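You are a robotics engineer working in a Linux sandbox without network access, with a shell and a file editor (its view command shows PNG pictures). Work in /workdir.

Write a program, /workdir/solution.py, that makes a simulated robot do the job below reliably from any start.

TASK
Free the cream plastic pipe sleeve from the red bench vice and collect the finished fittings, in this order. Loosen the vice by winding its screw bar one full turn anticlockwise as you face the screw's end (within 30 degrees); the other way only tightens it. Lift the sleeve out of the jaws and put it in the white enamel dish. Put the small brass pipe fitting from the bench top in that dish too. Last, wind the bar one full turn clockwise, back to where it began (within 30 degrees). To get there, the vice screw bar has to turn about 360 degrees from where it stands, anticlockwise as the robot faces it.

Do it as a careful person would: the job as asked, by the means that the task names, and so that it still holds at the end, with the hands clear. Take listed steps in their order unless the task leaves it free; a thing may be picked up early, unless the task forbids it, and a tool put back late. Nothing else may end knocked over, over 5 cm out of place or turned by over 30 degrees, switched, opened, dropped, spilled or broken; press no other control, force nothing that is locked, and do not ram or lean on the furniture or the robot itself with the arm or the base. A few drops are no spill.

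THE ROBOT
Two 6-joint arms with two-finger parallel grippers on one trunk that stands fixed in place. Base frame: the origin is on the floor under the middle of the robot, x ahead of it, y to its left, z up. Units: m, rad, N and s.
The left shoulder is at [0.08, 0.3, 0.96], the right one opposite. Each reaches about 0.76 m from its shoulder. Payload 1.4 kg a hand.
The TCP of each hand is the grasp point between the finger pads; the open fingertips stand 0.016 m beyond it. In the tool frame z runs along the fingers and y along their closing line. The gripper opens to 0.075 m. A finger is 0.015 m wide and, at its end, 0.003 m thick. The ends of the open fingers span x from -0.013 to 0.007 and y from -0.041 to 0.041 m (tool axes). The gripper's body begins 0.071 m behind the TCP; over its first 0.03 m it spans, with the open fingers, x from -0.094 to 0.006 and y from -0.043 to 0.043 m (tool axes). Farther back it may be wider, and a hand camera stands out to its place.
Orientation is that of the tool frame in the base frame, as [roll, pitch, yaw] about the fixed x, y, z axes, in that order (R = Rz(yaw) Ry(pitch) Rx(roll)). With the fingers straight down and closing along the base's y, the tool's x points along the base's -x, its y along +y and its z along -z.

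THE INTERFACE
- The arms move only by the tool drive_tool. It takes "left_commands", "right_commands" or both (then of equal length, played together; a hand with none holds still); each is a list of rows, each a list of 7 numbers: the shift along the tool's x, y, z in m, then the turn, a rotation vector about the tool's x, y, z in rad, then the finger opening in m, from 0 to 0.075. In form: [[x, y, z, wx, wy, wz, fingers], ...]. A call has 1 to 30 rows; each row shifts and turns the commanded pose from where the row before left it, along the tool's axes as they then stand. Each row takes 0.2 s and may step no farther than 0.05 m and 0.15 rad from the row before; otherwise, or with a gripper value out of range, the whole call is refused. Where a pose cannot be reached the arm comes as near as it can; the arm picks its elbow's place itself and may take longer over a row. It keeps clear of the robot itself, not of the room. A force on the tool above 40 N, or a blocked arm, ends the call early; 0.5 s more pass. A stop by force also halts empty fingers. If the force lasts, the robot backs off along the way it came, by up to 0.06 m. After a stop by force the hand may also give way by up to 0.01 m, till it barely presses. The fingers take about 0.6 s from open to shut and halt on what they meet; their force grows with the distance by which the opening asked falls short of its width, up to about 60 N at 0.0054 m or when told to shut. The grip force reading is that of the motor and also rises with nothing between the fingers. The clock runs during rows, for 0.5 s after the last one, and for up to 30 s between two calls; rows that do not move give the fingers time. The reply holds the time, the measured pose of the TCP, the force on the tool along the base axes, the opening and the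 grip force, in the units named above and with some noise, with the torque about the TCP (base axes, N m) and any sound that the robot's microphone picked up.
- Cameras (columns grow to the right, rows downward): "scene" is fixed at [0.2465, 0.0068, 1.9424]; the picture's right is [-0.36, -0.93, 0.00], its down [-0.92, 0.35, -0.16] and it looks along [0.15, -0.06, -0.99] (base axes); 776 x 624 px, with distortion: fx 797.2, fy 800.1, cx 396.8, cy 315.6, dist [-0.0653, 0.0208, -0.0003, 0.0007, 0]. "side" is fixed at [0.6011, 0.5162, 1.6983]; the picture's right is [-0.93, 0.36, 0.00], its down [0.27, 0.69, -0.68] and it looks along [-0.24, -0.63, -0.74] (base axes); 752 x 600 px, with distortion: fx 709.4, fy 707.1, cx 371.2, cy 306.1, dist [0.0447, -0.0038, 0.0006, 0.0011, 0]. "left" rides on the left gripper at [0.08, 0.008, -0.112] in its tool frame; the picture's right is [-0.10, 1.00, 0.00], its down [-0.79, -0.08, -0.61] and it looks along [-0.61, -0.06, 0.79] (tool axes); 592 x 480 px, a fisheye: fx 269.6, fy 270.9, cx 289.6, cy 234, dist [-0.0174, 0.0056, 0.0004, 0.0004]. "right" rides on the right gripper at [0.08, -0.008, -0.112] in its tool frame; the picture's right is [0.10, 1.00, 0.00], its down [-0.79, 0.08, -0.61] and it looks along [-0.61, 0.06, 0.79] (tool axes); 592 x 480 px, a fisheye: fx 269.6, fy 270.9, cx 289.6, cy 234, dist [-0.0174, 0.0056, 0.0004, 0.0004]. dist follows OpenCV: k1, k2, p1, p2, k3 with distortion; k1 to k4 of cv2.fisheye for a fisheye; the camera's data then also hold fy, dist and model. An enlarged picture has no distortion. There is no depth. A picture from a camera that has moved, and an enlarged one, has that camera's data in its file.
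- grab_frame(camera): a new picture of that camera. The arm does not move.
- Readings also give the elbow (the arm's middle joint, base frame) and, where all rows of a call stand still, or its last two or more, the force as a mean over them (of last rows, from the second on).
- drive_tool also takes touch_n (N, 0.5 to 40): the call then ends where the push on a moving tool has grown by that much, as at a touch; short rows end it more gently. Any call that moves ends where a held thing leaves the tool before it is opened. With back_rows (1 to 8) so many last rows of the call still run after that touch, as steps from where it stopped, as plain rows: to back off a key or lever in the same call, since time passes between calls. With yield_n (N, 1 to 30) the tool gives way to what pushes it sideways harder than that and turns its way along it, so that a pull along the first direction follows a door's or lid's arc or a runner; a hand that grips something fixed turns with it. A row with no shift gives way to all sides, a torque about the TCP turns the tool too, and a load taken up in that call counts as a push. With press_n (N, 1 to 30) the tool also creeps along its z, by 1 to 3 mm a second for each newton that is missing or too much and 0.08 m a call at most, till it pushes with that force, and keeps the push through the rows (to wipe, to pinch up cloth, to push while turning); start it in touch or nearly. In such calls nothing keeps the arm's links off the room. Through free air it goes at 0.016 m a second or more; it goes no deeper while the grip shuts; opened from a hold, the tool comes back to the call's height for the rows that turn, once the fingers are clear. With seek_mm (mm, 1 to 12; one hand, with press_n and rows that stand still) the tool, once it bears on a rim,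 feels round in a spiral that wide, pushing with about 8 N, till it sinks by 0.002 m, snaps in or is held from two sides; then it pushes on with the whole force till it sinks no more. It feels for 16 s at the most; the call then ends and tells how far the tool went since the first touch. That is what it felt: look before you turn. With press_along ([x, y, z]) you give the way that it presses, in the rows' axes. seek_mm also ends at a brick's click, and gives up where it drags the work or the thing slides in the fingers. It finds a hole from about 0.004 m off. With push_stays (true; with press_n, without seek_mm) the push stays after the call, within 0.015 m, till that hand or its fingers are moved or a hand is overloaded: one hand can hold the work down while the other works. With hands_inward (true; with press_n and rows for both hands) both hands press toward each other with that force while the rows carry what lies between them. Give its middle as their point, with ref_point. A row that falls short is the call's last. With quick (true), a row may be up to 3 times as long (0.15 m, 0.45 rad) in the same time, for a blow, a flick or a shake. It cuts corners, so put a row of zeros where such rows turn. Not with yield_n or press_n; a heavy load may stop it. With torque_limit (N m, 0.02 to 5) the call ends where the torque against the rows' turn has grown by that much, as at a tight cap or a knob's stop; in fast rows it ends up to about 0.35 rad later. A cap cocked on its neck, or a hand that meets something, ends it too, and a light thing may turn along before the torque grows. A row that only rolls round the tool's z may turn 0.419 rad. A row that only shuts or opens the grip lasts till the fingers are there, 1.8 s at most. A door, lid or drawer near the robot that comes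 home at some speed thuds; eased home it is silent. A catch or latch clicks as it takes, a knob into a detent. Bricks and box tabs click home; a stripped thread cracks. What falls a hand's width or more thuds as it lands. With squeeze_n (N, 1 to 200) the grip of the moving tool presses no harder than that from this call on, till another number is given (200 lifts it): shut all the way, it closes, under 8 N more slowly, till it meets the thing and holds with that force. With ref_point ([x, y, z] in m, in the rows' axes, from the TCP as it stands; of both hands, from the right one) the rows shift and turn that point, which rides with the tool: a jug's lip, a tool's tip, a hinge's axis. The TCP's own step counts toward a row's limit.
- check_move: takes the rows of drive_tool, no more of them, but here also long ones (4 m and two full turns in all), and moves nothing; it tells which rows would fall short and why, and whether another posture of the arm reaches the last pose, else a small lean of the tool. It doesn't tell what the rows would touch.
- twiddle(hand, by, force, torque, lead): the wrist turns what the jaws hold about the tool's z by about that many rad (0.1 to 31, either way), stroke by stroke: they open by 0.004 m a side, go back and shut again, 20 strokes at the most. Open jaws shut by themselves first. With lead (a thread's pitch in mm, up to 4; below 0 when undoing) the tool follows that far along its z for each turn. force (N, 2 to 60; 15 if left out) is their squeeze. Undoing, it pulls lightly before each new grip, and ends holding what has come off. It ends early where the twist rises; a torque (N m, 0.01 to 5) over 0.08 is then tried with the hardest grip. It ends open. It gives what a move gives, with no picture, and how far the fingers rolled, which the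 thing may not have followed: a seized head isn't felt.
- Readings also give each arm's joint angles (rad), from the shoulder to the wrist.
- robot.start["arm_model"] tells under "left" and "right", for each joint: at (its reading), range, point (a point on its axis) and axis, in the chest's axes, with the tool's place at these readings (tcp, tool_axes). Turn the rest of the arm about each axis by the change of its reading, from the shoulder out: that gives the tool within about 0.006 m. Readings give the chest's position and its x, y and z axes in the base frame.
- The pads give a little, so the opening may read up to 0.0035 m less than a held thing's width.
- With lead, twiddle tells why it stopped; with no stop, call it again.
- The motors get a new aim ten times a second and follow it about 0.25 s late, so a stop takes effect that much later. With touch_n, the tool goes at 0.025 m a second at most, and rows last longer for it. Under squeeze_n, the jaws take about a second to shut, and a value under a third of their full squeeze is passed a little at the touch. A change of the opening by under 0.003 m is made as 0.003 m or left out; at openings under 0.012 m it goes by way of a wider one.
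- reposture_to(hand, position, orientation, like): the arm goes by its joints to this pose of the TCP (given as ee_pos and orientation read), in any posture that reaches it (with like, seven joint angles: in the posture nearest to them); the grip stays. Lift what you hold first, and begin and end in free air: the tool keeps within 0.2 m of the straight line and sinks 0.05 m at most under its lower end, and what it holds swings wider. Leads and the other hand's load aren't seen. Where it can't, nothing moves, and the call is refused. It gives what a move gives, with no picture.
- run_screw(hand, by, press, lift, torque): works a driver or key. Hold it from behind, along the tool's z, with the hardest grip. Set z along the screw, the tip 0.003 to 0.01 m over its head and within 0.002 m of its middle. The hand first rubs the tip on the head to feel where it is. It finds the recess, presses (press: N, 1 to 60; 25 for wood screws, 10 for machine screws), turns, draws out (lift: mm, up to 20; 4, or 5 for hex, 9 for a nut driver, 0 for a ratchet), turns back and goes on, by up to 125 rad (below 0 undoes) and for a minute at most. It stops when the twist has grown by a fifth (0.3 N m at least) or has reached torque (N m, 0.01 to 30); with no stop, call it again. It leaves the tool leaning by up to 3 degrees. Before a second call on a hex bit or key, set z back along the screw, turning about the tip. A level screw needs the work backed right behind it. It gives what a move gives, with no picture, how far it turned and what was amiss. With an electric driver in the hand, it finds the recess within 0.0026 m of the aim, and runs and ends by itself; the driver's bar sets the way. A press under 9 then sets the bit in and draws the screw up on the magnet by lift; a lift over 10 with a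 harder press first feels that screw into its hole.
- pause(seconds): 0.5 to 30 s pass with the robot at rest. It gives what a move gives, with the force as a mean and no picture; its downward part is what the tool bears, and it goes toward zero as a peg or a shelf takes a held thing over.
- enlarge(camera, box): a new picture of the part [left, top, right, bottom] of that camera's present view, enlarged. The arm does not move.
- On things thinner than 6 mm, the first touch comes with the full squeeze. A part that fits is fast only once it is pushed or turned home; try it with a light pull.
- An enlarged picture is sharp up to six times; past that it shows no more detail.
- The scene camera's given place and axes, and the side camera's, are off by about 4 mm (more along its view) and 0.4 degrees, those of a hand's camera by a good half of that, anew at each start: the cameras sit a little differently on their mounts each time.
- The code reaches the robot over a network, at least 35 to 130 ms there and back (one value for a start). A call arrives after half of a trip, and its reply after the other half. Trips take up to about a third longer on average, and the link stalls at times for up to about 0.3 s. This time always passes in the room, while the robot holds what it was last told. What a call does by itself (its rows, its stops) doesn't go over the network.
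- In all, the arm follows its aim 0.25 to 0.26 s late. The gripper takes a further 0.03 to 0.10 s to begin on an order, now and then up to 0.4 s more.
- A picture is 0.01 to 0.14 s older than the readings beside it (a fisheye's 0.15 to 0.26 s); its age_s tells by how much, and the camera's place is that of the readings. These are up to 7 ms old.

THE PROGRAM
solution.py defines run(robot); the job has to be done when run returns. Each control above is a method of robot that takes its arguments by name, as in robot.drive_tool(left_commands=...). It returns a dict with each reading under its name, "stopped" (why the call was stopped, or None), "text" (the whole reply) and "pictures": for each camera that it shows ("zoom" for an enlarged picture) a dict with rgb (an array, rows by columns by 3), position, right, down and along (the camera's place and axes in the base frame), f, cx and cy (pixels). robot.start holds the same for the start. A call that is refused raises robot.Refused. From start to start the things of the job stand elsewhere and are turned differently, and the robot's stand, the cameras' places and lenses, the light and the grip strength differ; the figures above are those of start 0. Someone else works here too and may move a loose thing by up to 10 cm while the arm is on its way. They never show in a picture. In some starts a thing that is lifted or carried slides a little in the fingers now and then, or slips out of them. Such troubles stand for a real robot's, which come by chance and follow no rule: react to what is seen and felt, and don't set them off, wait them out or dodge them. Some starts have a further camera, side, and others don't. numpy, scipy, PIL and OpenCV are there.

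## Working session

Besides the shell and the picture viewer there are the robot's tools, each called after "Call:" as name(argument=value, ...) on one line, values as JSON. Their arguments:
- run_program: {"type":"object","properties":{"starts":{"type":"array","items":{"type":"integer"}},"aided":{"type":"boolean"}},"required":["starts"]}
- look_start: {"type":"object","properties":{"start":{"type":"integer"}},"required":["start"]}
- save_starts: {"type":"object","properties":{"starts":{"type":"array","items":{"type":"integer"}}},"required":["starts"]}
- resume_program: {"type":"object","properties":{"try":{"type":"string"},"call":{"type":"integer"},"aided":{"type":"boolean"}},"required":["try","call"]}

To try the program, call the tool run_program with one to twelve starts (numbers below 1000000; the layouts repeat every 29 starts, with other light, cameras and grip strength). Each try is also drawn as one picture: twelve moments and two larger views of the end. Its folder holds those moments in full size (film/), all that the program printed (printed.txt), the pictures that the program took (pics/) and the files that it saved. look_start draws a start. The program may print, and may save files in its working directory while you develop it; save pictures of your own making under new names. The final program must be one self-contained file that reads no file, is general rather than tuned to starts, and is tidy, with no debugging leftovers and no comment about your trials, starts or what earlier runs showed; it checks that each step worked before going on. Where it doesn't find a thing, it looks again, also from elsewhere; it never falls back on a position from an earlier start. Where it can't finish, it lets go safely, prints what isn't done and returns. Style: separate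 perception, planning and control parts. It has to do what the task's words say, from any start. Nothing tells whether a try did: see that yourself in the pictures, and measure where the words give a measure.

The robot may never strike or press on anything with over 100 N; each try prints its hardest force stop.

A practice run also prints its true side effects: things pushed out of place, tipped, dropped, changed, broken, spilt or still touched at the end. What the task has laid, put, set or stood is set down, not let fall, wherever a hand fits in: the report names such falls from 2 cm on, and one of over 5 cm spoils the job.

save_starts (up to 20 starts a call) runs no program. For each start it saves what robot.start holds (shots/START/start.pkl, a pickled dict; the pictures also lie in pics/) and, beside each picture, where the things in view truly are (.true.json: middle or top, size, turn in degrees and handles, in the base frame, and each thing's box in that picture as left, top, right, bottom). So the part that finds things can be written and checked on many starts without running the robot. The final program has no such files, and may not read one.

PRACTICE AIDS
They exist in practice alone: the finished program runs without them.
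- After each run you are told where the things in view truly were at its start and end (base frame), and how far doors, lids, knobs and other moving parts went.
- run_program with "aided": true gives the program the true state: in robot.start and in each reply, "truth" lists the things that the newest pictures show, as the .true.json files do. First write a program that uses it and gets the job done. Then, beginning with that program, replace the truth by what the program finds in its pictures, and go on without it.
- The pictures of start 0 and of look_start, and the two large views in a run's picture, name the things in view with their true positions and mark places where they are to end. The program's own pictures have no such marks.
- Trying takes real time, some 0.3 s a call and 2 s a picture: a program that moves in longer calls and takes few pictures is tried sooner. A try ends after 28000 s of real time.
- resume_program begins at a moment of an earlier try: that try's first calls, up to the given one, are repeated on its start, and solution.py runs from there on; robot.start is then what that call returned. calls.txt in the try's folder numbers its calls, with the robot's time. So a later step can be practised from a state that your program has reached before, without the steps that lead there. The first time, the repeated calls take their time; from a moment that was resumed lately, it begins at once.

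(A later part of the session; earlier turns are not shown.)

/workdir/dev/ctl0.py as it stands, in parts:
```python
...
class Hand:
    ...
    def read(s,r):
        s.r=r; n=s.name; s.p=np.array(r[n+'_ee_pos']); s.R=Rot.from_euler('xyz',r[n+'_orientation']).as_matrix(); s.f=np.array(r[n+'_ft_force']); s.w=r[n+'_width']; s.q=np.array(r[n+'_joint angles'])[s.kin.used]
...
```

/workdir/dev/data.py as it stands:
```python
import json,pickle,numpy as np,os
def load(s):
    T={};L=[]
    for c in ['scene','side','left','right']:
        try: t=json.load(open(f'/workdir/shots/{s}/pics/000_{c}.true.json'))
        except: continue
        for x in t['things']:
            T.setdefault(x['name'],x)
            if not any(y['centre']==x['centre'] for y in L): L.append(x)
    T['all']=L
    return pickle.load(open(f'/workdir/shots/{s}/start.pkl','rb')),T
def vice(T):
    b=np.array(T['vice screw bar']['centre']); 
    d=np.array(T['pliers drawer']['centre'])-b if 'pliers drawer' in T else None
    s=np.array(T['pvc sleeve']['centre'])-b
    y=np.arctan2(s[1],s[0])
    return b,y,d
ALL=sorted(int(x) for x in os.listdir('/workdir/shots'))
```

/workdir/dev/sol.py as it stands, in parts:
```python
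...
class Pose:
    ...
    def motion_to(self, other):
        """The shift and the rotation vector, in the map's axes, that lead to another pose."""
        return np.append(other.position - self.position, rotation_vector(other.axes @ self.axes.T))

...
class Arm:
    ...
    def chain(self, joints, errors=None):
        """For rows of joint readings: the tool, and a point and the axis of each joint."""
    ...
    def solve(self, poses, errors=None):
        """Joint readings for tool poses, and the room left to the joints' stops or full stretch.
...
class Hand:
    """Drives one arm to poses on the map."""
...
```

```bash
cd /workdir && cat src/f_job.py && cat src/z_debug.py
```

```text
# ======================================================================================
# Job
# ======================================================================================

class Job:
    ATTEMPTS = 8
    ANGLE_TOLERANCE = 14 * DEG

    def __init__(self, robot):
        self.hands = {side: Hand(robot, side) for side in ("right", "left")}
        self.eyes = Eyes(robot, self.hands)
        self.overhead = np.array(robot.start["pictures"]["scene"]["position"])
        self.bar_touched = False
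        self.doubted_places = []

    @property
    def bench(self):
        return self.eyes.bench

    def other(self, hand):
        return next(other for other in self.hands.values() if other is not hand)

    def nearest_hand(self, point):
        return min(self.hands.values(), key=lambda hand: length(hand.arm.base - point))

    def obstacles(self, hand, after=None):
        return Obstacles(self.bench, self.other(hand).balls(), after)

    def travel(self, hand, goal):
        route = plan_route(hand.arm, self.obstacles(hand), hand.aim, goal, hand.width, hand.load)
        hand.follow(route, Hand.BRISK if hand.load is None else Hand.STEADY)

    def rest_hands(self):
        """The hand that is farther out goes first."""
        for hand in sorted(self.hands.values(),
                           key=lambda hand: -length(hand.pose.position - hand.arm.base)):
            rest = plan_rest(hand.arm, self.bench.vice, self.overhead)
            if length(rest.position - hand.pose.position) > 0.06:
                self.travel(hand, rest)

    def get_ready(self):
        """Map what the hands leave in view, take them away, map it all, and place the hands."""
        if not self.eyes.find_vice():
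            for hand in self.hands.values():
                hand.shift_by(0.08 * flattened(hand.arm.base - hand.pose.position, Z))
            if not self.eyes.find_vice():
                raise Setback("the vice is not seen")
        self.eyes.look_over([SLEEVE, NIPPLE])
        self.rest_hands()
        self.eyes.find_vice()
        self.eyes.look_over([SLEEVE, NIPPLE])
        self.eyes.note_backdrops()
        for hand in self.hands.values():
            self.look_out(hand, self.bench.vice.frame.outward([0.13, 0.06, 0]))
            self.eyes.place_hand(hand, self.bench.dish or self.bench.vice)
            self.rest_hands()

    def look_out(self, hand, point):
        self.travel(hand, plan_lookout(hand.arm, self.obstacles(hand), point))

    def search_for(self, kinds):
        """Look with the hands out of the way, and then from each hand over the bench."""
        self.rest_hands()
        self.eyes.look_over([SLEEVE, NIPPLE])
        for hand, across in zip(self.hands.values(), (0.1, 0.4)):
            if not self.eyes.mapped(kinds):
                self.look_out(hand, self.bench.vice.frame.outward([0.22, across, Vice.FOOT]))
                for camera in (*self.eyes.fixed, hand.side):
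                    self.eyes.survey(camera, kinds)
                self.rest_hands()
        if not self.eyes.mapped(kinds):
            missing = [kind.name for kind in kinds if kind not in self.bench.fittings]
            raise Setback(f"the {(missing or ['dish'])[0]} is not seen")

    def wind(self, goal):
        """Wind the screw, stroke by stroke, till it is seen to stand at this turn."""
        vice = self.bench.vice
        self.rest_hands()
        _, hand, crank, aside = min(self.winding_plans(), key=lambda plan: plan[0])
        if aside is not None:
            self.travel(self.other(hand), aside)
        for _ in range(self.ATTEMPTS):
            try:
                hand.open_to(Crank.OPENING)
                self.make_stroke(hand, crank, goal)
                self.sight_bar(hand)
                if abs(goal - vice.wound) < self.ANGLE_TOLERANCE:
                    return
            except Setback as setback:
                print(f"Winding: {setback}.")
        raise Setback(f"the bar stands at {vice.wound / DEG:.0f} degrees")

    def winding_plans(self):
        """Each a cost, a hand, its crank, and where the idle hand has to go to make room."""
        for hand in self.hands.values():
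            idle = self.other(hand)
            outward = 35 * DEG * np.sign(idle.arm.base[1])
            for bother, aside in ((0, None), (4, drawn_in(idle.arm, outward))):
                obstacles = Obstacles(self.bench, idle.balls(aside))
                cost, crank = plan_crank(hand.arm, obstacles, self.bench.vice)
                yield cost + bother, hand, crank, aside

    def sight_bar(self, hand):
        """Place the hand by the vice and read the bar, from farther back if need be."""
        vice = self.bench.vice
        for _ in range(3):
            view = self.eyes.place_hand(hand, vice)
            error, clarity = read_bar(view, vice) if view else (0, 0)
            if clarity > 0.6:
                if self.bar_touched:
                    vice.wound += error
                else:
                    vice.first_angle += error
                return
            hand.shift_by(0.01 * Z - 0.015 * hand.pose.axes[:, 2])
        raise Setback("the screw bar is not seen")

    def make_stroke(self, hand, crank, goal):
        vice = self.bench.vice
        expected = crank.handy_end(goal)
        end_of_bar = expected - vice.bar_angle
        self.travel(hand, crank.poses(expected, 1.2 * Crank.BACK))
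        self.sight_bar(hand)
        begin = vice.bar_angle + end_of_bar
        if abs(goal - vice.wound) < self.ANGLE_TOLERANCE or abs(begin - expected) > 15 * DEG:
            return
        hand.reach(crank.poses(begin, 0.7 * Crank.BACK), 0.004)
        self.bar_touched = True
        try:
            hand.reach(crank.poses(begin))
            hand.grip(Crank.SQUEEZE, Vice.BAR_RADIUS)
            if hand.width > 4 * Vice.BAR_RADIUS:
                raise Setback("the fingers have met something other than the bar")
            hand.follow(crank.stroke(begin, goal), Hand.GENTLE)
        finally:
            vice.wound += crank.angle_of(hand.pose.position) - begin
            hand.open_to(Crank.OPENING)
            hand.shift_by(-Crank.BACK * crank.pointing)

    def collect(self, kinds):
        """Bring the fittings to the dish, anew after any mishap, till they are seen in it."""
        for attempt in range(self.ATTEMPTS + 1):
            self.search_for(kinds)
            outside = [fitting for fitting in map(self.bench.fittings.get, kinds)
                       if not self.bench.in_dish(fitting)]
            if not outside:
                return
            if attempt < self.ATTEMPTS:
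                self.carry(outside[0])
        raise Setback(f"the {outside[0].kind.name} has not reached the dish")

    def carry(self, fitting):
        plans = self.carrying_plans(fitting)
        if not plans:
            return self.drag_nearer(fitting)
        _, hand, grasp, direct = min(plans, key=lambda plan: plan[0])
        try:
            self.pick(hand, grasp, fitting)
            if direct:
                self.put_in_dish(hand, grasp)
            else:
                self.put_on_bench(hand, grasp, self.other(hand))
        except Setback as setback:
            print(f"Collecting the {fitting.kind.name}: {setback}.")
            self.let_go(hand, grasp)
            hand.arm.forget(0.5)

    def carrying_plans(self, fitting):
        """Each a cost, a hand, its grasp, and whether it goes to the dish or hands the thing on."""
        plans = []
        for hand in self.hands.values():
            obstacles = self.obstacles(hand, fitting.kind)
            for by_ends in (False,) if fitting.kind.hollow else (False, True):
                cost, grasp = plan_grasp(hand.arm, obstacles, fitting, by_ends)
                if cost < HOPELESS:
                    plans.append((cost + self.way_into_dish(hand, grasp)[0], hand, grasp, True))
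                    if hand is not self.nearest_hand(self.bench.dish.foot):
                        plans.append((cost + HOPELESS / 2, hand, grasp, False))
        return plans

    def way_into_dish(self, hand, grasp):
        kind, nipple, next_arm = grasp.load.kind, self.bench.fittings.get(NIPPLE), None
        if kind is SLEEVE and nipple is not None:
            next_arm = self.nearest_hand(nipple.centre).arm
        return plan_into_dish(hand.arm, self.obstacles(hand, kind), grasp, next_arm)

    def approach(self, hand, visit, fitting):
        """If the hand's camera has missed the fitting here before, it is steered by the dish."""
        doubted = any(length(fitting.centre - place) < 0.005 for place in self.doubted_places)
        landmark = self.bench.dish if doubted else fitting
        if fitting.centre[2] > self.bench.vice.frame.position[2]:
            landmark = self.bench.vice
        self.travel(hand, visit.back(STAND_OFF))
        for goal, tolerance in ((visit.back(0.5 * STAND_OFF), 0.008), (visit.pose, 0.002)):
            if not self.eyes.place_hand(hand, landmark) and not doubted:
                self.doubted_places.append(fitting.centre)
                raise Setback("it is not seen where it was")
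            hand.reach(goal, tolerance)

    def drag_nearer(self, fitting):
        """Roll or slide a fitting that cannot be grasped toward the arm, under the shut fingers."""
        hand = self.nearest_hand(fitting.centre)
        cost, visit = plan_drag(hand.arm, self.obstacles(hand, fitting.kind), fitting)
        if cost > HOPELESS:
            raise Setback(f"neither hand can take the {fitting.kind.name}")
        overlap = (visit.pose.outward(0.014 * Z) - fitting.centre) * (X + Y)
        try:
            hand.open_to(0.0)
            self.approach(hand, visit, fitting)
            hand.shift_by(-0.008 * Z)
            hand.shift_by(-2 * overlap)
        except Setback as setback:
            print(f"Drawing the {fitting.kind.name} nearer: {setback}.")
        hand.lift_off(0.03 * Z)

    def pick(self, hand, grasp, fitting):
        kind = fitting.kind
        hand.open_to(grasp.opening)
        self.approach(hand, grasp.visit, fitting)
        del self.bench.fittings[kind]
        self.eyes.left_at.pop(kind, None)
        hand.grip(kind.squeeze, kind.body_radius)
        hand.load = grasp.load
        hand.lift_off(STAND_OFF * grasp.visit.away)

    def put_in_dish(self, hand, grasp):
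        """Before the hand goes down, one camera or another has to see that the dish is there."""
        for _ in range(3):
            cost, visit, fitting = self.way_into_dish(hand, grasp)
            if cost > HOPELESS:
                raise Setback("the dish is out of reach")
            self.travel(hand, visit.back(STAND_OFF))
            if not self.eyes.place_hand(hand, self.bench.dish):
                if self.eyes.dish_has_moved(hand):
                    continue
                self.eyes.place_hand(hand, self.bench.dish)
            return self.set_down(hand, visit, fitting)
        raise Setback("the dish is not seen where it was")

    def put_on_bench(self, hand, grasp, next_hand):
        _, visit, fitting = plan_onto_bench(hand.arm, self.obstacles(hand), grasp, next_hand.arm)
        self.travel(hand, visit.back(STAND_OFF))
        self.set_down(hand, visit, fitting)

    def set_down(self, hand, visit, fitting):
        hand.reach(visit.back(0.3 * STAND_OFF), 0.008)
        with suppress(Setback):     # so near the end, a stop means that it has touched down
            hand.reach(visit.pose, 0.003)
        hand.release()
        self.bench.fittings[fitting.kind] = fitting
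        self.eyes.left_at[fitting.kind] = fitting.centre
        hand.lift_off(STAND_OFF * visit.away)

    def let_go(self, hand, grasp):
        """Draw back from a mishap, and lay down on the bench what is still held."""
        for _ in range(3):
            with suppress(Setback):
                if hand.load is None:
                    hand.open_to(grasp.opening)
                hand.lift_off(0.02 * Z)
                if hand.load is not None:
                    self.put_on_bench(hand, grasp, hand)
                return
        raise Setback(f"the {hand.side} hand does not get free")


def run(robot):
    job = Job(robot)
    steps = [("find the vice", job.get_ready),
             ("loosen the vice", lambda: job.wind(2 * np.pi)),
             ("put the sleeve in the dish", lambda: job.collect([SLEEVE])),
             ("put the brass fitting in the dish", lambda: job.collect([SLEEVE, NIPPLE])),
             ("wind the bar back", lambda: job.wind(0.0)),
             ("take the hands clear", job.rest_hands)]
    for number, (_, step) in enumerate(steps):
        try:
            step()
        except (Setback, robot.Refused) as trouble:
            print(f"Not done: {', '.join(name for name, _ in steps[number:])} ({trouble}).")
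            if job.bench is not None:
                with suppress(Setback, robot.Refused):
                    job.rest_hands()
            return


# ---- development hook ----
import time as _t, pickle as _pk, traceback as _tb
np.set_printoptions(precision=1,suppress=True,linewidth=200)
_L=open('log.txt','w'); _S={'clock':0,'T':{},'n':0,'job':None,'k':0}
def _log(*a): print('%5.1f #%d'%(_S['clock'],_S['n']),*a,file=_L,flush=True)
def _truth(r):
    for t in r.get('truth') or []: _S['T'][t['name']]=t
def _tv(name):
    T=_S['T']
    if name not in T or 'b' not in _S: return None
    return 1000*(np.array(T[name]['centre'])-_S['b'])@_S['V']
_NOSIDE=False
class _R:
    def __init__(s,r):
        s._r=r; s.start={**r.start,'pictures':{k:v for k,v in r.start['pictures'].items() if k!='side' or int(r.start['left_ee_pos'][0]*1e4)%2}}; s.Refused=r.Refused; _truth(r.start); T=_S['T']
        if 'pvc sleeve' in T:
            b=np.array(T['vice screw bar']['centre']); _S['b']=b; _S['V']=turn(Z,np.arctan2(*(T['pvc sleeve']['centre']-b)[1::-1]))
    def __getattr__(s,n):
        def f(**k):
            _S['n']+=1; r=getattr(s._r,n)(**k); _S['clock']=r.get('clock',_S['clock']); _truth(r); _S['r']=r
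            if n=='drive_tool':
                x=[l[:260] for l in r['text'].split('\n') if not l.startswith(('left_','right_','chest','clock')) and 'allow a turn' not in l and l.strip()]
                if x: _log('TEXT',x)
            return r
        return f
def _wrap(o,name,after=None,before=None):
    f=o[name] if isinstance(o,dict) else getattr(o,name)
    def g(*a,**k):
        if before: before(*a,**k)
        r=f(*a,**k)
        if after: after(r,*a,**k)
        return r
    o.__setitem__(name,g) if isinstance(o,dict) else setattr(o,name,g)
def _vf(p): return 1000*_S['job'].bench.vice.frame.inward(p)
def _sent(r,h,c,**k):
    m=h.command.motion_to(h.reading); _log('   send',h.side[0],len(c),'at',_vf(h.pose.position) if _S['job'].bench else '','err',m[:3]*1000,m[3:]/DEG,'f',np.array(_S['r'][h.side+'_ft_force']),'w %.4f'%h.width)
_wrap(Hand,'send',_sent)
_wrap(Hand,'reach',lambda r,h,g,*a:_log('  reach miss',h.pose.motion_to(g)*[1e3,1e3,1e3,57,57,57]))
def _fit(f,view,image,parts,screens,prior,search):
    _S['fit']=f; _S.setdefault('ms',[]).append('%.2f'%f.match)
    if view.fisheye or view.focal[0]>1300:
        
        if not hasattr(view,'im'): view.im=view.rgb[:,:,::-1].copy(); view.im[view.hidden>0]//=2
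        im=view.im
        for ps,sc,c in ((parts,screens,(255,128,0)),([f.carry(p) for p in parts],[f.carry(p) for p in screens],(0,255,0))):
            for p in Outline(view,ps,sc).pixels: cv2.circle(im,tuple(map(int,np.round(p))),1,c,-1)
        cv2.putText(im,'%d'%_S['n'],(5,im.shape[0]-10),0,.8,(0,255,255),2); cv2.imwrite('fit%03d.jpg'%_S['n'],im)
_wrap(globals(),'fit_outline',_fit)
def _viewed(v,e,cam,box=None):
    b=e.bench
    if b: _pk.dump(dict(cam=cam,zoom=box is not None,png=cv2.imencode('.png',v.rgb)[1],focal=v.focal,centre=v.centre,dist=v.dist,fisheye=v.fisheye,pose=(v.pose.position,v.pose.axes),hidden=cv2.imencode('.png',v.hidden)[1],vice=(b.vice.frame.position,b.vice.frame.axes,b.vice.first_angle,b.vice.wound),dish=None if b.dish is None else b.dish.foot,fit={k.name:(f.centre,f.axis) for k,f in b.fittings.items()},T=dict(_S['T']),b=_S.get('b'),V=_S.get('V'),lm=_S.pop('lm',None),tool=(e.hands[cam].pose.position,e.hands[cam].pose.axes) if cam in e.hands else None),open('view%03d.pkl'%_S['n'],'wb'))
_wrap(Eyes,'view',_viewed)
def _nm(l): return l.kind.name if isinstance(l,Fitting) else type(l).__name__
_wrap(Eyes,'place_hand',lambda r,e,h,l,*a:_log(' PLACE' if r else ' NOPLACE',h.side,_nm(l),'/'.join(_S['ms']),_S['fit'].motion*[1e3,1e3,1e3,57,57,57],'err',h.reading.motion_to(h.pose)*[1e3,1e3,1e3,57,57,57]),lambda e,h,l,*a:_S.update(lm=_nm(l),ms=[]))
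_wrap(globals(),'read_bar',lambda r,v,vice,*d:_log(' BAR thought %.1f read %.1f clarity %.2f true %.1f'%(vice.bar_angle/DEG,(vice.bar_angle+r[0])/DEG,r[1],_S['T'].get('vice screw bar',{}).get('now',np.nan)-2160)))
def _surv(r,e,cam,*a):
    b=e.bench; A=b.vice.frame.axes
    _log('SURVEY',cam,'dish',b.dish and _vf(b.dish.foot+.018*Z),_tv('enamel dish'),*[x for k,n in ((SLEEVE,'pvc sleeve'),(NIPPLE,'brass nipple')) for x in ('|',k.name,*((_vf(b.fittings[k].centre),b.fittings[k].axis@A) if k in b.fittings else ['NONE']),_tv(n),_S['T'].get(n,{}).get('tilt'))],'bulbs',len(b.bulbs),'clutter',len(b.clutter))
_wrap(Eyes,'survey',_surv)
_wrap(Eyes,'find_vice',lambda r,e:_log('VICE',r,e.bench and e.bench.vice.frame.position*1e3,e.bench and (e.bench.vice.frame.position-_S.get('b',np.nan))*1e3))
def _tl(p): return 'tilt %d incl %d'%(np.degrees(np.arccos(np.clip(-p.axes[2,2],-1,1))),np.degrees(np.arcsin(p.axes[2,1])))
_wrap(globals(),'plan_grasp',lambda r,arm,o,f,e:_log(' grasp','LR'[int(arm.base[1]<0)],e,'%.1f'%r[0],_tl(r[1].visit.pose),r[1].load.centre*1e3))
for _n in ('plan_into_dish','plan_onto_bench'): _wrap(globals(),_n,lambda r,arm,*a,_n=_n:_log(' ',_n,'LR'[int(arm.base[1]<0)],'%.1f'%r[0],_tl(r[1].pose),_vf(r[2].centre),r[2].axis))
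_wrap(globals(),'plan_drag',lambda r,arm,o,f:_log(' drag','%.1f'%r[0],_tl(r[1].pose),r[1].pose.inward(f.centre)*1e3))
_wrap(globals(),'plan_crank',lambda r,arm,o,v:_log(' crank','LR'[int(arm.base[1]<0)],'%.1f'%r[0],100*r[1].pointing@v.frame.axes))
for _n in ('wind','collect','pick','put_in_dish','put_on_bench','let_go','make_stroke','search_for','drag_nearer'): _wrap(Job,_n,None,lambda j,*a,_n=_n:_log('==',_n,getattr(a[0],'side',getattr(a[0],'name',''))))
_wrap(Job,'__init__',None,lambda j,r:_S.update(job=j))
_wrap(Setback,'__init__',None,lambda s,m:_log('SETBACK',m))
_run=run
def run(robot):
    t=_t.process_time()
    try: _run(_R(robot))
    except Exception: _log('CRASH',_tb.format_exc()); raise
    _log('END cpu %.0f'%(_t.process_time()-t))
```

```bash
cd /workdir && cat src/a_shapes.py; cat dev/t1.py; cat dev/t14.py
```

```text
"""Loosen a bench vice, collect a pipe sleeve and a brass fitting in a dish, and close the vice.

Shapes      what the things and the hands look like.
Perception  lays those shapes on pictures. The overhead camera gives a map of the bench; a
            hand's camera then tells where that hand really is on the map.
Planning    chooses winding strokes, grasps, set-downs and routes on the map.
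Control     moves a hand by its readings.
Job         takes the steps in order and checks each of them.

Units are m, rad and N.
"""
import re
from contextlib import suppress
from dataclasses import dataclass, field, replace
from functools import cached_property
from itertools import islice

import cv2
import numpy as np
from scipy import ndimage
from scipy.spatial import ConvexHull, cKDTree
from scipy.spatial.transform import Rotation

X, Y, Z = np.eye(3)
DEG = np.pi / 180


class Setback(Exception):
    """A step has not worked."""


# ======================================================================================
# Shapes
# ======================================================================================

def length(v):
    return np.sqrt(np.sum(np.square(v), axis=-1))


def unit(v):
    return v / np.maximum(length(v), 1e-12)[..., None]


def ramp(value, zero, one):
    return np.clip((value - zero) / (one - zero), 0, 1)


def rotation(vector):
    return Rotation.from_rotvec(vector).as_matrix()


def rotation_vector(matrix):
    return Rotation.from_matrix(matrix).as_rotvec()


def turn(axis, angle):
    return rotation(np.multiply.outer(angle, axis))


def ring(centre, axis, radius, count=20):
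    """Points of a circle about a unit axis."""
    first = unit(np.cross(axis, X if abs(axis[2]) > 0.9 else Z))
    return centre + radius * turn(axis, np.arange(count) * 2 * np.pi / count) @ first


def rod(centre, axis, span, radius, count=20):
    """Corner points of a cylinder."""
    return np.vstack([ring(centre + side * span / 2 * axis, axis, radius, count)
                      for side in (-1, 1)])


def prism(profile, half_width):
    """Corner points of an (x, z) profile drawn out along y."""
    return np.array([[x, y, z] for x, z in profile for y in (-half_width, half_width)])


def block(xs, zs, half_width):
    return prism([(x, z) for x in xs for z in zs], half_width)


def flattened(v, normal):
    """The direction of v within the plane that has this unit normal."""
    return unit(v - np.sum(v * normal, axis=-1, keepdims=True) * normal)


def balls_of(centres, radii):
    radii = np.broadcast_to(radii, centres.shape[:-1])
    return np.concatenate([centres, radii[..., None]], axis=-1)


@dataclass
class Pose:
    """One frame, or a row of frames along the first index."""
    position: np.ndarray
    axes: np.ndarray

    def __getitem__(self, index):
        return Pose(self.position[index], self.axes[index])

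    def moved(self, shift):
        return Pose(self.position + shift, self.axes)

    def outward(self, points):
        """From this pose's frame to the map."""
        origin = self.position if self.position.ndim == 1 else self.position[:, None]
        return np.asarray(points) @ np.swapaxes(self.axes, -1, -2) + origin

    def inward(self, points):
        """From the map to this pose's frame."""
        return (points - self.position) @ self.axes

    def motion_to(self, other):
        """The shift and the rotation vector, in the map's axes, that lead to another pose."""
        return np.append(other.position - self.position, rotation_vector(other.axes @ self.axes.T))

    def riding(self, rider, carrier):
        """Where a rider comes to be when its carrier is brought to this pose."""
        return Pose(self.outward(carrier.inward(rider.position)),
                    self.axes @ carrier.axes.T @ rider.axes)

    def after(self, motion):
        return Pose(self.position + motion[..., :3], rotation(motion[..., 3:]) @ self.axes)


@dataclass
class Vice:
    """The frame lies in the middle of the bar as first found: x along the screw, z up."""
    frame: Pose
    first_angle: float = 0.0    # of the bar as first found, anticlockwise from level
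    wound: float = 0.0          # anticlockwise turn of the screw since then

    PITCH = 0.006
    BAR_SPAN, BAR_RADIUS = 0.164, 0.005
    FOOT = -0.046               # level of the bench top
    JAW_TOP, THROAT = (0.091, 0, 0.0775), (0.091, 0, 0.020)     # top and floor of the gap
    BENCH_X, BENCH_Y = (0.095, 0.62), (-0.15, 0.90)    # working part of the bench top
    SLIDING_CASTINGS = (
        prism([(0.016, -0.016), (0.016, 0.022), (0.026, 0.050), (0.0385, 0.0775),
               (0.0636, 0.0775), (0.0636, -0.016)], 0.0367),
        block((0.0464, 0.065), (0.0512, 0.0775), 0.0702))
    FIXED_CASTINGS = (
        block((0.117, 0.1343), (0.0512, 0.0775), 0.0702),
        prism([(0.119, -0.035), (0.119, 0.0775), (0.1455, 0.0775), (0.157, 0.033),
               (0.157, -0.035)], 0.038),
        block((0.119, 0.2223), (-0.035, 0.021), 0.0398),
        np.array([[0.1648 + sx * (0.0458 + 0.019 * np.cos(a)),
                   sy * (0.0657 + 0.019 * np.sin(a)), z]
                  for sx in (-1, 1) for sy in (-1, 1) for z in (-0.046, -0.035)
                  for a in np.linspace(0, np.pi / 2, 4)]))
    SLIDING_STEEL = (block((0.065, 0.071), (0.054, 0.0775), 0.0702),
                     rod(0.002 * X, X, 0.028, 0.0135, 12))
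    FIXED_STEEL = (block((0.111, 0.117), (0.054, 0.0775), 0.0702),
                   block((0.058, 0.119), (-0.012, 0.020), 0.022))

    @property
    def bench_level(self):
        return self.frame.position[2] + self.FOOT

    @property
    def slide(self):
        """Frame of the sliding jaw and the screw."""
        return self.frame.moved(-self.PITCH * self.wound / (2 * np.pi) * self.frame.axes[:, 0])

    @property
    def bar_angle(self):
        return self.first_angle + self.wound

    def spoke(self, angle):
        """Direction from the hub, anticlockwise from the right as one faces the screw."""
        return turn(self.frame.axes[:, 0], -angle) @ -self.frame.axes[:, 1]

    def castings(self):
        return ([self.slide.outward(part) for part in self.SLIDING_CASTINGS]
                + [self.frame.outward(part) for part in self.FIXED_CASTINGS])

    def steelwork(self):
        return ([self.slide.outward(part) for part in self.SLIDING_STEEL]
                + [self.frame.outward(part) for part in self.FIXED_STEEL]
                + [rod(self.slide.position, self.spoke(self.bar_angle), self.BAR_SPAN,
                       self.BAR_RADIUS + 0.001, 8)])

    def beyond_bench(self, points):
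        """Level distance of points outside the bench's near edges; negative over the bench."""
        local = self.frame.inward(points)
        return np.maximum(self.BENCH_X[0] - local[..., 0], self.BENCH_Y[0] - local[..., 1])


@dataclass
class Dish:
    foot: np.ndarray

    RIM_RADIUS, RIM_HEIGHT = 0.0615, 0.036
    FLOOR_RADIUS, FLOOR_HEIGHT = 0.0415, 0.005

    def parts(self):
        return [np.vstack([ring(self.foot + self.RIM_HEIGHT * Z, Z, self.RIM_RADIUS, 36),
                           ring(self.foot, Z, self.FLOOR_RADIUS, 36)])]

    def off_centre(self, points):
        return length((points - self.foot)[..., :2])

    def gaps(self, points):
        """Distance of points from the floor and the wall."""
        out = self.off_centre(points) - self.FLOOR_RADIUS
        up = points[..., 2] - self.foot[2] - self.FLOOR_HEIGHT
        flare, rise = self.RIM_RADIUS - self.FLOOR_RADIUS, self.RIM_HEIGHT - self.FLOOR_HEIGHT
        share = np.clip((out * flare + up * rise) / (flare ** 2 + rise ** 2), 0, 1)
        wall = np.hypot(out - share * flare, up - share * rise) - 0.002
        return np.where(out < 0, np.minimum(wall, up), wall)

    def holds(self, fitting):
        return (self.off_centre(fitting.centre) < self.RIM_RADIUS - 0.006
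                and fitting.centre[2] < self.foot[2] + self.RIM_HEIGHT + 0.02)


@dataclass(frozen=True)
class Kind:
    name: str
    span: float
    body_radius: float
    collar_span: float
    radius: float       # of the collar round its middle
    hollow: bool
    squeeze: float


SLEEVE = Kind("sleeve", 0.045, 0.0200, 0.003, 0.0208, True, 20)
NIPPLE = Kind("brass fitting", 0.040, 0.0101, 0.007, 0.0131, False, 30)


@dataclass
class Fitting:
    kind: Kind
    centre: np.ndarray
    axis: np.ndarray

    def parts(self):
        kind = self.kind
        return [rod(self.centre, self.axis, kind.span, kind.body_radius),
                rod(self.centre, self.axis, kind.collar_span, kind.radius)]

    def skin(self):
        """Points on the rims of its ends and its collar."""
        kind = self.kind
        return np.vstack([rod(self.centre, self.axis, kind.span, kind.body_radius, 12),
                          ring(self.centre, self.axis, kind.radius, 12)])


@dataclass
class Bench:
    """The map: the base frame as the overhead camera sees it."""
    vice: Vice
    dish: Dish = None
    fittings: dict = field(default_factory=dict)    # by kind
    bulbs: list = field(default_factory=list)       # middles of the globes of standing bulbs
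    clutter: list = field(default_factory=list)     # points of the top that something else covers

    BULB_RADIUS, BULB_MIDDLE, CLUTTER_HEIGHT = 0.030, 0.077, 0.05

    def loose_things(self):
        return [thing for thing in (self.dish, *self.fittings.values()) if thing is not None]

    def middle_of(self, thing):
        return np.vstack(thing.castings() if thing is self.vice else thing.parts()).mean(axis=0)

    def in_dish(self, fitting):
        return self.dish is not None and self.dish.holds(fitting)


def gripper_balls(opening):
    """Balls (x, y, z, radius in the tool frame) that fill a gripper and its camera."""
    finger = [((0.004, -0.001), 0.013, 0.003), ((0.0035, -0.011), 0.003, 0.0035),
              ((0.002, -0.010, -0.021), -0.008, 0.005), ((0.0, -0.016, -0.031), -0.020, 0.0075),
              ((-0.003, -0.022, -0.042), -0.034, 0.010),
              ((-0.006, -0.030, -0.055, -0.080), -0.054, 0.013)]
    balls = [(x, side * (opening / 2 + radius - 0.001), z, radius)
             for xs, z, radius in finger for x in xs for side in (-1, 1)]
    balls += [(x, y, -0.072, 0.014) for x in (-0.007, -0.044, -0.081) for y in (-0.032, 0, 0.032)]
    balls += [(-0.044, 0, z, 0.032) for z in (-0.105, -0.135, -0.166)]
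    balls += [(x, 0, -0.117, 0.008) for x in (0.005, 0.03, 0.055)]
    balls += [(0.085, y, -0.117, 0.015) for y in (-0.008, 0.008)]
    return np.array(balls)


class Arm:
    """An arm on the map: a base turn, three pitch joints, a side swing and a roll.

    The tool is not quite where the motors read it. A Kalman filter learns the errors behind
    that: an offset of each joint, a shift of the arm on the map and a shift in the tool frame.
    """
    UPRIGHT = np.array([0, 0, 0, 0, np.pi / 2, 0])
    LEAST_BEND = 0.13       # of the elbow
    NO_ERRORS = np.zeros(12)
    USUAL_ERRORS = np.array([0.01, 0.01, 0.023, 0.05, 0.04, 0.035, *[0.007] * 3, *[0.0025] * 3])

    def __init__(self, start, side):
        model = start["arm_model"][side]
        chest = np.array(start["chest position"])
        used = length(np.array(model["axis"])) > 0.5
        self.axes = unit(np.array(model["axis"])[used])
        self.pivots = np.array(model["point"])[used] + chest
        self.first_joints = np.array(model["at"])[used]
        self.low, self.high = np.array(model["range"])[used].T
        self.first_tool = Pose(model["tcp"] + chest,
                               rotation(rotation_vector(np.transpose(model["tool_axes"]))))

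        # In the first posture, the joints' offsets turn the tool but hardly shift it.
        spread = np.eye(12)
        spread[6:9, :6] = np.cross(self.first_tool.position - self.pivots, self.axes).T
        spread *= self.USUAL_ERRORS
        self.errors = self.NO_ERRORS
        self.doubt = self.first_doubt = spread @ spread.T

        tool, pivots, axes = self.chain(self.UPRIGHT[None])
        self.senses = np.sign(np.sum(axes[0] * [Z, Y, Y, Y, X, Z], axis=1))
        self.base, self.shoulder, elbow, wrist, swing, roll = pivots[0]
        self.upper_arm, self.forearm = length(elbow - self.shoulder), length(wrist - elbow)
        self.crook = np.arctan2(*(wrist - elbow)[::2])
        self.wrist_link = swing[2] - wrist[2]
        self.tool_offset = tool.position[0] - [roll[0], roll[1], swing[2]]

    def chain(self, joints, errors=None):
        """For rows of joint readings: the tool, and a point and the axis of each joint."""
        offsets, shift, tool_shift = np.split(self.errors if errors is None else errors, [6, 9])
        turned, origin, pivots, axes = np.tile(np.eye(3), (len(joints), 1, 1)), shift, [], []
        changes = joints + offsets - self.first_joints
        for axis, pivot, change in zip(self.axes, self.pivots, changes.T):
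            pivots.append(turned @ pivot + origin)
            axes.append(turned @ axis)
            turned = turned @ turn(axis, change)
            origin = pivots[-1] - turned @ pivot
        tcp = turned @ self.first_tool.outward(tool_shift) + origin
        return (Pose(tcp, turned @ self.first_tool.axes),
                np.stack(pivots, axis=1), np.stack(axes, axis=1))

    def solve(self, poses, errors=None):
        """Joint readings for tool poses, and the room left to the joints' stops or full stretch.

        A pose that lies too far out is drawn back toward the shoulder.
        """
        offsets, shift, tool_shift = np.split(self.errors if errors is None else errors, [6, 9])
        wrist = poses.position - poses.axes @ (self.tool_offset + tool_shift) - shift - self.base
        heading = np.arctan2(wrist[..., 1], wrist[..., 0])
        axes = turn(Z, -heading) @ poses.axes
        pitch = np.pi / 2 - np.arctan2(axes[..., 2, 2], axes[..., 0, 2])
        swing = -np.arcsin(np.clip(axes[..., 1, 2], -1, 1))
        rolled = turn(X, -swing) @ turn(Y, -pitch) @ axes
        roll = np.arctan2(rolled[..., 1, 0], rolled[..., 0, 0])

        ahead, _, above = self.shoulder - self.base
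        out = length(wrist[..., :2]) - ahead - self.wrist_link * np.sin(pitch)
        up = wrist[..., 2] - above - self.wrist_link * np.cos(pitch)
        span, upper, fore = np.hypot(out, up), self.upper_arm, self.forearm
        least_bend = max(self.LEAST_BEND + self.senses[2] * offsets[2], 0.01)
        longest = np.sqrt(upper ** 2 + fore ** 2 + 2 * upper * fore * np.cos(least_bend))
        cosine = (np.minimum(span, longest) ** 2 - upper ** 2 - fore ** 2) / (2 * upper * fore)
        bend = np.arccos(np.clip(cosine, -1, 1))
        lean = np.arctan2(out, up) - np.arctan2(fore * np.sin(bend), upper + fore * np.cos(bend))
        elbow = bend - self.crook
        angles = np.stack([heading, lean, elbow, pitch - lean - elbow, swing, roll], axis=-1)
        joints = self.UPRIGHT + self.senses * angles - offsets
        return joints, np.minimum(self.room(joints), 10 * (longest - span))

    def room(self, joints):
        return np.minimum(joints - self.low, self.high - joints).min(axis=-1)

    def readings_for(self, poses):
        """What the motors read at a row of poses, or as near to each as the arm can come."""
        joints = np.clip(self.solve(poses)[0], self.low + 0.01, self.high - 0.01)
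        return self.chain(joints, self.NO_ERRORS)[0]

    def on_map(self, reading, errors=None):
        joints, _ = self.solve(reading[None], self.NO_ERRORS)
        as_read, mapped = (self.chain(joints, each)[0][0] for each in (self.NO_ERRORS, errors))
        return reading.after(as_read.motion_to(mapped))

    def slopes(self, reading):
        """How the tool shifts and turns with each of the errors."""
        tool = self.on_map(reading)
        return np.column_stack([tool.motion_to(self.on_map(reading, self.errors + nudge))
                                for nudge in 1e-5 * np.eye(12)]) / 1e-5

    def forget(self, share):
        self.doubt = (1 - share) * self.doubt + share * self.first_doubt

    def tool_doubt(self, reading):
        slopes = self.slopes(reading)
        return slopes @ self.doubt @ slopes.T

    def learn(self, reading, motion, doubt_left):
        """Take in that the tool lies off by this motion."""
        doubt_before = self.tool_doubt(reading)
        gain = self.doubt @ self.slopes(reading).T @ np.linalg.inv(doubt_before)
        self.errors = self.errors + gain @ motion
        self.doubt = self.doubt - gain @ (doubt_before - doubt_left) @ gain.T

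    def balls(self, joints, tool_balls):
        """For rows of joint angles: balls that fill the links and what rides on the tool."""
        tool, pivots, axes = self.chain(joints)
        shoulder, elbow, wrist = (pivots[:, i] for i in (1, 2, 3))
        knuckle = elbow + self.crook * np.cross(axes[:, 2], wrist - elbow)
        motor = tool.position - tool.axes @ self.tool_offset - 0.06 * axes[:, 4]
        links = np.hstack([np.linspace(shoulder, elbow, 7, axis=1)[:, 2:],
                           np.linspace(knuckle, wrist, 7, axis=1), motor[:, None]])
        return np.hstack([balls_of(links, 0.042),
                          balls_of(tool.outward(tool_balls[:, :3]), tool_balls[:, 3])])
from sol import *; from data import *
import sys,warnings; warnings.simplefilter('ignore')
np.set_printoptions(precision=1,suppress=True,linewidth=170)
class FR:
    def __init__(s,st): s.start=st
    def grab_frame(s,camera): return s.start
    def enlarge(s,camera,box):
        p=dict(s.start['pictures'][camera]); k=620/(box[3]-box[1])
        p['rgb']=cv2.resize(p['rgb'][box[1]:box[3],box[0]:box[2]],None,fx=k,fy=k,interpolation=cv2.INTER_CUBIC)
        p['fy']=p.get('fy',p['f'])*k; p['f']*=k; p['cx']=(p['cx']-box[0]+.5)*k-.5; p['cy']=(p['cy']-box[1]+.5)*k-.5
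        return {'pictures':{'zoom':p}}
def one(s):
    st,T=load(s); j=Job(FR(st)); e=j.eyes; b,y,_=vice(T)
    if not e.find_vice(): return '%d novice'%s
    B=e.bench; o='%2d'%s; tr=lambda n:(np.array(T[n]['centre'])-b)@turn(Z,y)
    for cam in ('scene','side'):
        B.dish=None; B.fittings={}; e.survey(cam,[]); v=e.view(cam); o+=' |'+(' nodish' if B.dish is None else '')
        for seek,n in ((e.sleeves,'pvc sleeve'),(e.nipples,'brass nipple')):
            L=[(length(B.vice.frame.inward(f.centre)-tr(n))<.012,m) for f,m in seek(cam,v)]
            hid=np.isnan(v.sample(v.smooth[...,0],v.project(ring(B.vice.frame.outward(tr(n)),Z,.015)))).mean()
            t=max([m for k,m in L if k],default=0); f=max([m for k,m in L if not k],default=0)
            o+=' %s %.2f/%.2f'%(n[-6],t,f)+('h' if hid>.2 else '')+('!!' if (t<.68 and hid<=.2) or f>.5 else '')
    return o
if __name__=='__main__':
    from multiprocessing import Pool
    for o in Pool(2).imap(one,[int(x) for x in sys.argv[1:]] or ALL): print(o)
from t1 import *
np.set_printoptions(precision=3)
st,T=load(3048); j=Job(FR(st)); e=j.eyes
print(e.find_vice(), e.bench.vice.frame.position); e.look_over([SLEEVE,NIPPLE])
h=j.hands['right']; rest=plan_rest(h.arm,j.bench.vice,j.overhead); print('rest',rest.position)
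r=plan_route(h.arm,j.obstacles(h),h.aim,rest,h.width)
for p in h.paced(h.arm.readings_for(r),h.BRISK):
    q,room=h.arm.solve(p[None]); print(p.position,q[0],'%.2f %.1f'%(room[0],j.obstacles(h).crowding(h.arm.balls(q,tool_balls(h.width)))[0]))
```

```bash
cd /workdir && ls runs | tail -50 | tr '\n' ' '; echo; cat lg.sh; grep -rh "TEXT" runs/*/log.txt runs/*/*/log.txt 2>/dev/null | sed -E 's/^ *[0-9.]+ #[0-9]+ //' | grep -i "short" | sed -E 's/[0-9]+\.[0-9]+/N/g; s/[0-9]+/K/g' | sort | uniq -c | sort -rn | head -20
```

```text
032_start3022 032_start3023 032_start3024 032_start3025 032_start3026 032_start3027 032_start3028 032_start3029 033_start3022 034_start3022 035_start3022 036_start3022 037_start3022 038_start3022 039_start3022 040_start3030 040_start3031 040_start3032 040_start3033 040_start3034 040_start3035 040_start3036 040_start3037 040_start3038 040_start3051 041_start3039 041_start3040 041_start3041 041_start3042 041_start3043 041_start3044 041_start3045 041_start3046 041_start3047 041_start3048 042_start3049 042_start3050 042_start3052 042_start3053 042_start3054 042_start3055 042_start3056 042_start3057 042_start3058 042_start3080 043_start3048 044_start3057 045_start3057 046_start3048 048_start3048 
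#!/bin/bash
# usage: lg.sh run pattern
for d in /workdir/runs/$1*; do echo "-- $(basename $d)"; grep -E "$2" $d/log.txt | sed -E 's/ +/ /g; s/\[ /[/g' | cut -c1-${3:-170}; done
      2 TEXT ["right hand out of reach, approached as far as the arm can: row K (row K: the arm can't take that pose from this posture; short by N m and N rad)"]
      1 TEXT ['right hand out of reach, approached as far as the arm can: row K (row K: joint K, K at its end (K is at the shoulder); short by N m and N rad)']
```

```bash
cd /workdir/dev && python3 t14.py
```

```text
True [ 0.411 -0.289  0.946]
rest [ 0.26  -0.3    1.099]
[ 0.299 -0.301  0.888] [-0.009  0.111  2.082  0.949  1.566 -0.005] 0.59 17.4
[ 0.283 -0.303  0.895] [-0.015  0.06   2.113  0.988  1.566 -0.005] 0.55 0.0
[ 0.255 -0.304  0.905] [-0.026 -0.03   2.166  1.054  1.566 -0.005] 0.48 0.0
[ 0.227 -0.305  0.915] [-0.035 -0.125  2.219  1.122  1.566 -0.005] 0.41 0.0
[ 0.199 -0.306  0.923] [-0.044 -0.227  2.274  1.19   1.567 -0.005] 0.35 0.0
[ 0.17  -0.305  0.93 ] [-0.051 -0.341  2.331  1.261  1.567 -0.005] 0.27 0.0
[ 0.141 -0.304  0.935] [-0.055 -0.478  2.389  1.334  1.567 -0.004] 0.20 0.0
[ 0.115 -0.302  0.937] [-0.046 -0.674  2.448  1.404  1.567 -0.004] 0.13 0.0
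[ 0.115 -0.301  0.94 ] [-0.026 -0.788  2.454  1.407  1.568 -0.004] 0.13 0.0
[ 0.127 -0.3    0.946] [-0.005 -0.849  2.435  1.379  1.568 -0.003] 0.16 0.0
[ 0.142 -0.298  0.956] [ 0.015 -0.884  2.405  1.338  1.568 -0.003] 0.20 0.0
[ 0.16  -0.296  0.97 ] [ 0.035 -0.905  2.369  1.288  1.568 -0.003] 0.25 0.0
[ 0.179 -0.293  0.987] [ 0.054 -0.914  2.327  1.232  1.569 -0.002] 0.30 0.0
[ 0.198 -0.29   1.007] [ 0.071 -0.916  2.282  1.171  1.569 -0.002] 0.37 0.0
[ 0.217 -0.286  1.029] [ 0.085 -0.911  2.235  1.107  1.569 -0.002] 0.43 0.0
[ 0.234 -0.283  1.053] [ 0.096 -0.902  2.188  1.044  1.569 -0.002] 0.49 0.0
[ 0.25  -0.281  1.078] [ 0.1   -0.89   2.142  0.98   1.57  -0.001] 0.56 0.0
[ 0.265 -0.282  1.103] [ 0.088 -0.878  2.097  0.917  1.57  -0.001] 0.62 0.0
[ 0.267 -0.292  1.109] [ 0.04  -0.884  2.092  0.903  1.57  -0.   ] 0.63 0.0
[ 0.262 -0.298  1.102] [ 0.011 -0.896  2.107  0.92   1.571 -0.   ] 0.62 0.0
[ 0.26  -0.3    1.099] [ 0.    -0.901  2.114  0.928  1.571 -0.   ] 0.61 0.0
```

```bash
cd /workdir && cat dev/sol.py > solution.py && cat >> solution.py <<'EOF'

def run(robot):
    import pickle
    rnd=np.random.default_rng(1); out=[]
    for side in ("left","right"):
        h=Hand(robot,side); q0=h.arm.solve(h.reading[None])[0][0]
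        print(side,h.arm.low,h.arm.high,h.arm.base,h.arm.shoulder)
        for k in range(110):
            q1=np.array([rnd.uniform(-1.2,1.2),rnd.uniform(-1.2,0.5),rnd.uniform(1.9,2.5),rnd.uniform(0.6,1.5),rnd.uniform(0.6,2.5),rnd.uniform(-1.5,1.5)*rnd.random()])
            q1=np.clip(q1,h.arm.low+.03,h.arm.high-.03)
            Q=np.linspace(q0,q1,31)[1:]; P=h.arm.chain(Q)[0]; last=h.reading; rows=[]
            for i in range(30):
                step=last.motion_to(P[i]).reshape(2,3)@last.axes; last=P[i]; rows.append([*step.ravel().tolist(),0.075])
            try: t=robot.check_move(**{side+"_commands":rows})["text"]
            except robot.Refused as e: t="REFUSED "+str(e)
            out.append((side,Q,t))
    pickle.dump((out,{k:v for k,v in robot.start.items() if k!='pictures'}),open("probe.pkl","wb"))
    for o in out[:6]: print(o[2][:400])
EOF
head -3 runs/041_start3048/calls.txt; cat mkresume.py | head -30
```

```text
1 0.1 s grab_frame
2 2.3 s enlarge
3 2.5 s grab_frame
import pickle,sys,json,numpy as np
sys.path.insert(0,'/workdir/dev')
import os; os.chdir('dev')
from data import *
st,T=load(int(sys.argv[1])); os.chdir('..')
am=json.dumps(st['arm_model'],default=lambda a:a.tolist())
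tr=json.dumps([T['vice screw bar'],T['pvc sleeve']])
open('solution.py','a').write(f'''
import json as _j
def run(robot):
    class W:
        Refused=robot.Refused
        start={{**robot.start,'arm_model':_j.loads({am!r}),'chest position':{list(st['chest position'])},'pictures':{{'scene':{{'position':{list(map(float,st['pictures']['scene']['position']))}}}}},'truth':_j.loads({tr!r})}}
        def __getattr__(s,n): return getattr(robot,n)
    job=Job(_R(W())); job.get_ready(); job.bench.vice.wound=0
    job.eyes.left_at[SLEEVE]=job.bench.dish.foot
    try: job.collect([SLEEVE,NIPPLE])
    except Setback as e: print('END',e)
''')
```

```bash
cd /workdir && python3 - <<'EOF'
import sys,os,json
sys.path.insert(0,'dev'); os.chdir('dev')
from data import *
st,T=load(3048); os.chdir('..')
am=json.dumps(st['arm_model'],default=lambda a:a.tolist())
s=open('solution.py').read()
s=s.replace('''    import pickle
    rnd=''','''    import pickle, json
    real=robot
    class W:
        Refused=real.Refused
        start={**real.pause(seconds=0.5),'arm_model':json.loads(%r),'chest position':%r}
        def __getattr__(s,n): return getattr(real,n)
    robot=W()
    rnd='''%(am,[float(x) for x in st['chest position']]))
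open('solution.py','w').write(s)
EOF
tail -32 solution.py | cut -c1-160
```

```text
        try:
            step()
        except (Setback, robot.Refused) as trouble:
            print(f"Not done: {', '.join(name for name, _ in steps[number:])} ({trouble}).")
            if job.bench is not None:
                with suppress(Setback, robot.Refused):
                    job.rest_hands()
            return

def run(robot):
    import pickle, json
    real=robot
    class W:
        Refused=real.Refused
        start={**real.pause(seconds=0.5),'arm_model':json.loads('{"left": {"at": [0.00401, 0.46338, 0.0, 1.62647, 1.04685, 1.57935, -0.00384], "range": [[-2.583
        def __getattr__(s,n): return getattr(real,n)
    robot=W()
    rnd=np.random.default_rng(1); out=[]
    for side in ("left","right"):
        h=Hand(robot,side); q0=h.arm.solve(h.reading[None])[0][0]
        print(side,h.arm.low,h.arm.high,h.arm.base,h.arm.shoulder)
        for k in range(110):
            q1=np.array([rnd.uniform(-1.2,1.2),rnd.uniform(-1.2,0.5),rnd.uniform(1.9,2.5),rnd.uniform(0.6,1.5),rnd.uniform(0.6,2.5),rnd.uniform(-1.5,1.5)*rnd.ra
            q1=np.clip(q1,h.arm.low+.03,h.arm.high-.03)
            Q=np.linspace(q0,q1,31)[1:]; P=h.arm.chain(Q)[0]; last=h.reading; rows=[]
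            for i in range(30):
                step=last.motion_to(P[i]).reshape(2,3)@last.axes; last=P[i]; rows.append([*step.ravel().tolist(),0.075])
            try: t=robot.check_move(**{side+"_commands":rows})["text"]
            except robot.Refused as e: t="REFUSED "+str(e)
            out.append((side,Q,t))
    pickle.dump((out,{k:v for k,v in robot.start.items() if k!='pictures'}),open("probe.pkl","wb"))
    for o in out[:6]: print(o[2][:400])
```

Call:
resume_program(try="041_start3048", call=1)

```text
start 3048: the program ran to its end; ended at 19 s after 221 calls; force stops 0; side effects: none; picture: runs/049_start3048/film.png
truly, at the start (base frame, m): vice screw bar middle [0.422, -0.292, 0.949], turned to 2160.0 degrees (shut 0.0, open 200.0); pvc sleeve middle [0.514, -0.294, 1.04], turned -1.0 degrees; enamel dish middle [0.734, -0.231, 0.922], turned -55.0 degrees; brass nipple middle [0.554, 0.221, 0.917], turned 143.0 degrees; vice jaw middle [0.497, -0.293, 0.973], slid to 0.036 (shut 0.0, open 0.08); pipe coupling middle [0.622, 0.378, 0.921], turned -1.0 degrees; pipe coupling middle [0.626, 0.437, 0.921], turned -1.0 degrees; pipe coupling middle [0.632, 0.492, 0.921], turned -1.0 degrees; pliers middle [0.735, 0.345, 0.749], turned -1.0 degrees; water pump pliers middle [0.734, 0.252, 0.749], turned -1.0 degrees; light bulb middle [0.673, 0.074, 0.956], turned -1.0 degrees; pliers drawer middle [0.741, 0.253, 0.756], slid to 0.0 (shut 0.0, open 0.3); pipe welder switch middle [0.735, 0.483, 0.954], turned to -0.0 degrees (shut 0.0, open 44.0); cross screwdriver middle [0.599, 0.655, 0.919], turned 79.0 degrees; light bulb middle [0.763, 0.072, 0.956], turned -1.0 degrees
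truly, at the end (base frame, m): vice screw bar middle [0.422, -0.292, 0.949], turned to 2160.0 degrees (shut 0.0, open 200.0); pvc sleeve middle [0.514, -0.294, 1.04], turned -1.0 degrees; enamel dish middle [0.734, -0.231, 0.922], turned -55.0 degrees; brass nipple middle [0.554, 0.221, 0.917], turned 143.0 degrees; vice jaw middle [0.497, -0.293, 0.973], slid to 0.036 (shut 0.0, open 0.08); pipe coupling middle [0.622, 0.378, 0.921], turned -1.0 degrees; pipe coupling middle [0.626, 0.437, 0.921], turned -1.0 degrees; pipe coupling middle [0.632, 0.492, 0.921], turned -1.0 degrees; pliers middle [0.735, 0.345, 0.749], turned -1.0 degrees; water pump pliers middle [0.734, 0.252, 0.749], turned -1.0 degrees; light bulb middle [0.673, 0.074, 0.956], turned -1.0 degrees; pliers drawer middle [0.741, 0.253, 0.756], slid to 0.0 (shut 0.0, open 0.3); pipe welder switch middle [0.735, 0.483, 0.954], turned to -0.0 degrees (shut 0.0, open 44.0); cross screwdriver middle [0.599, 0.655, 0.919], turned 79.0 degrees; light bulb middle [0.763, 0.072, 0.956], turned -1.0 degrees
truly, parts that move: vice screw bar turns from 0 (shut) to 200 (open) degrees: 2160 at the start, 2160 to 2160 on the way, 2160 at the end; vice jaw slides from 0 (shut) to 80 (open) mm: 36 at the start, 36 to 36 on the way, 36 at the end; pliers drawer slides from 0 (shut) to 300 (open) mm: 0 at the start, 0 to 0 on the way, 0 at the end; pipe welder switch turns from 0 (shut) to 44 (open) degrees: -0 at the start, -0 to -0 on the way, -0 at the end
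left [-2.58309 -1.53589  0.03491 -1.53589  0.03491 -2.05949] [3.01942 2.05949 3.05433 1.53589 3.10669 2.05949] [0.06   0.3001 0.9191] [0.08000024 0.3000802  0.96      ]
right [-2.58309 -1.53589  0.03491 -1.53589  0.03491 -2.05949] [3.01942 2.05949 3.05433 1.53589 3.10669 2.05949] [ 0.06   -0.2999  0.9191] [ 0.08000025 -0.2999022   0.96      ]
every row is in reach
every row is in reach
every row is in reach
left hand would fall short: row 25, 26, 27, 28, 29, 30 (row 25: the arm would meet the robot's body; short by 0.011 m and 0.017 rad; no clear posture reaches the last pose from here)
every row is in reach
every row is in reach
```

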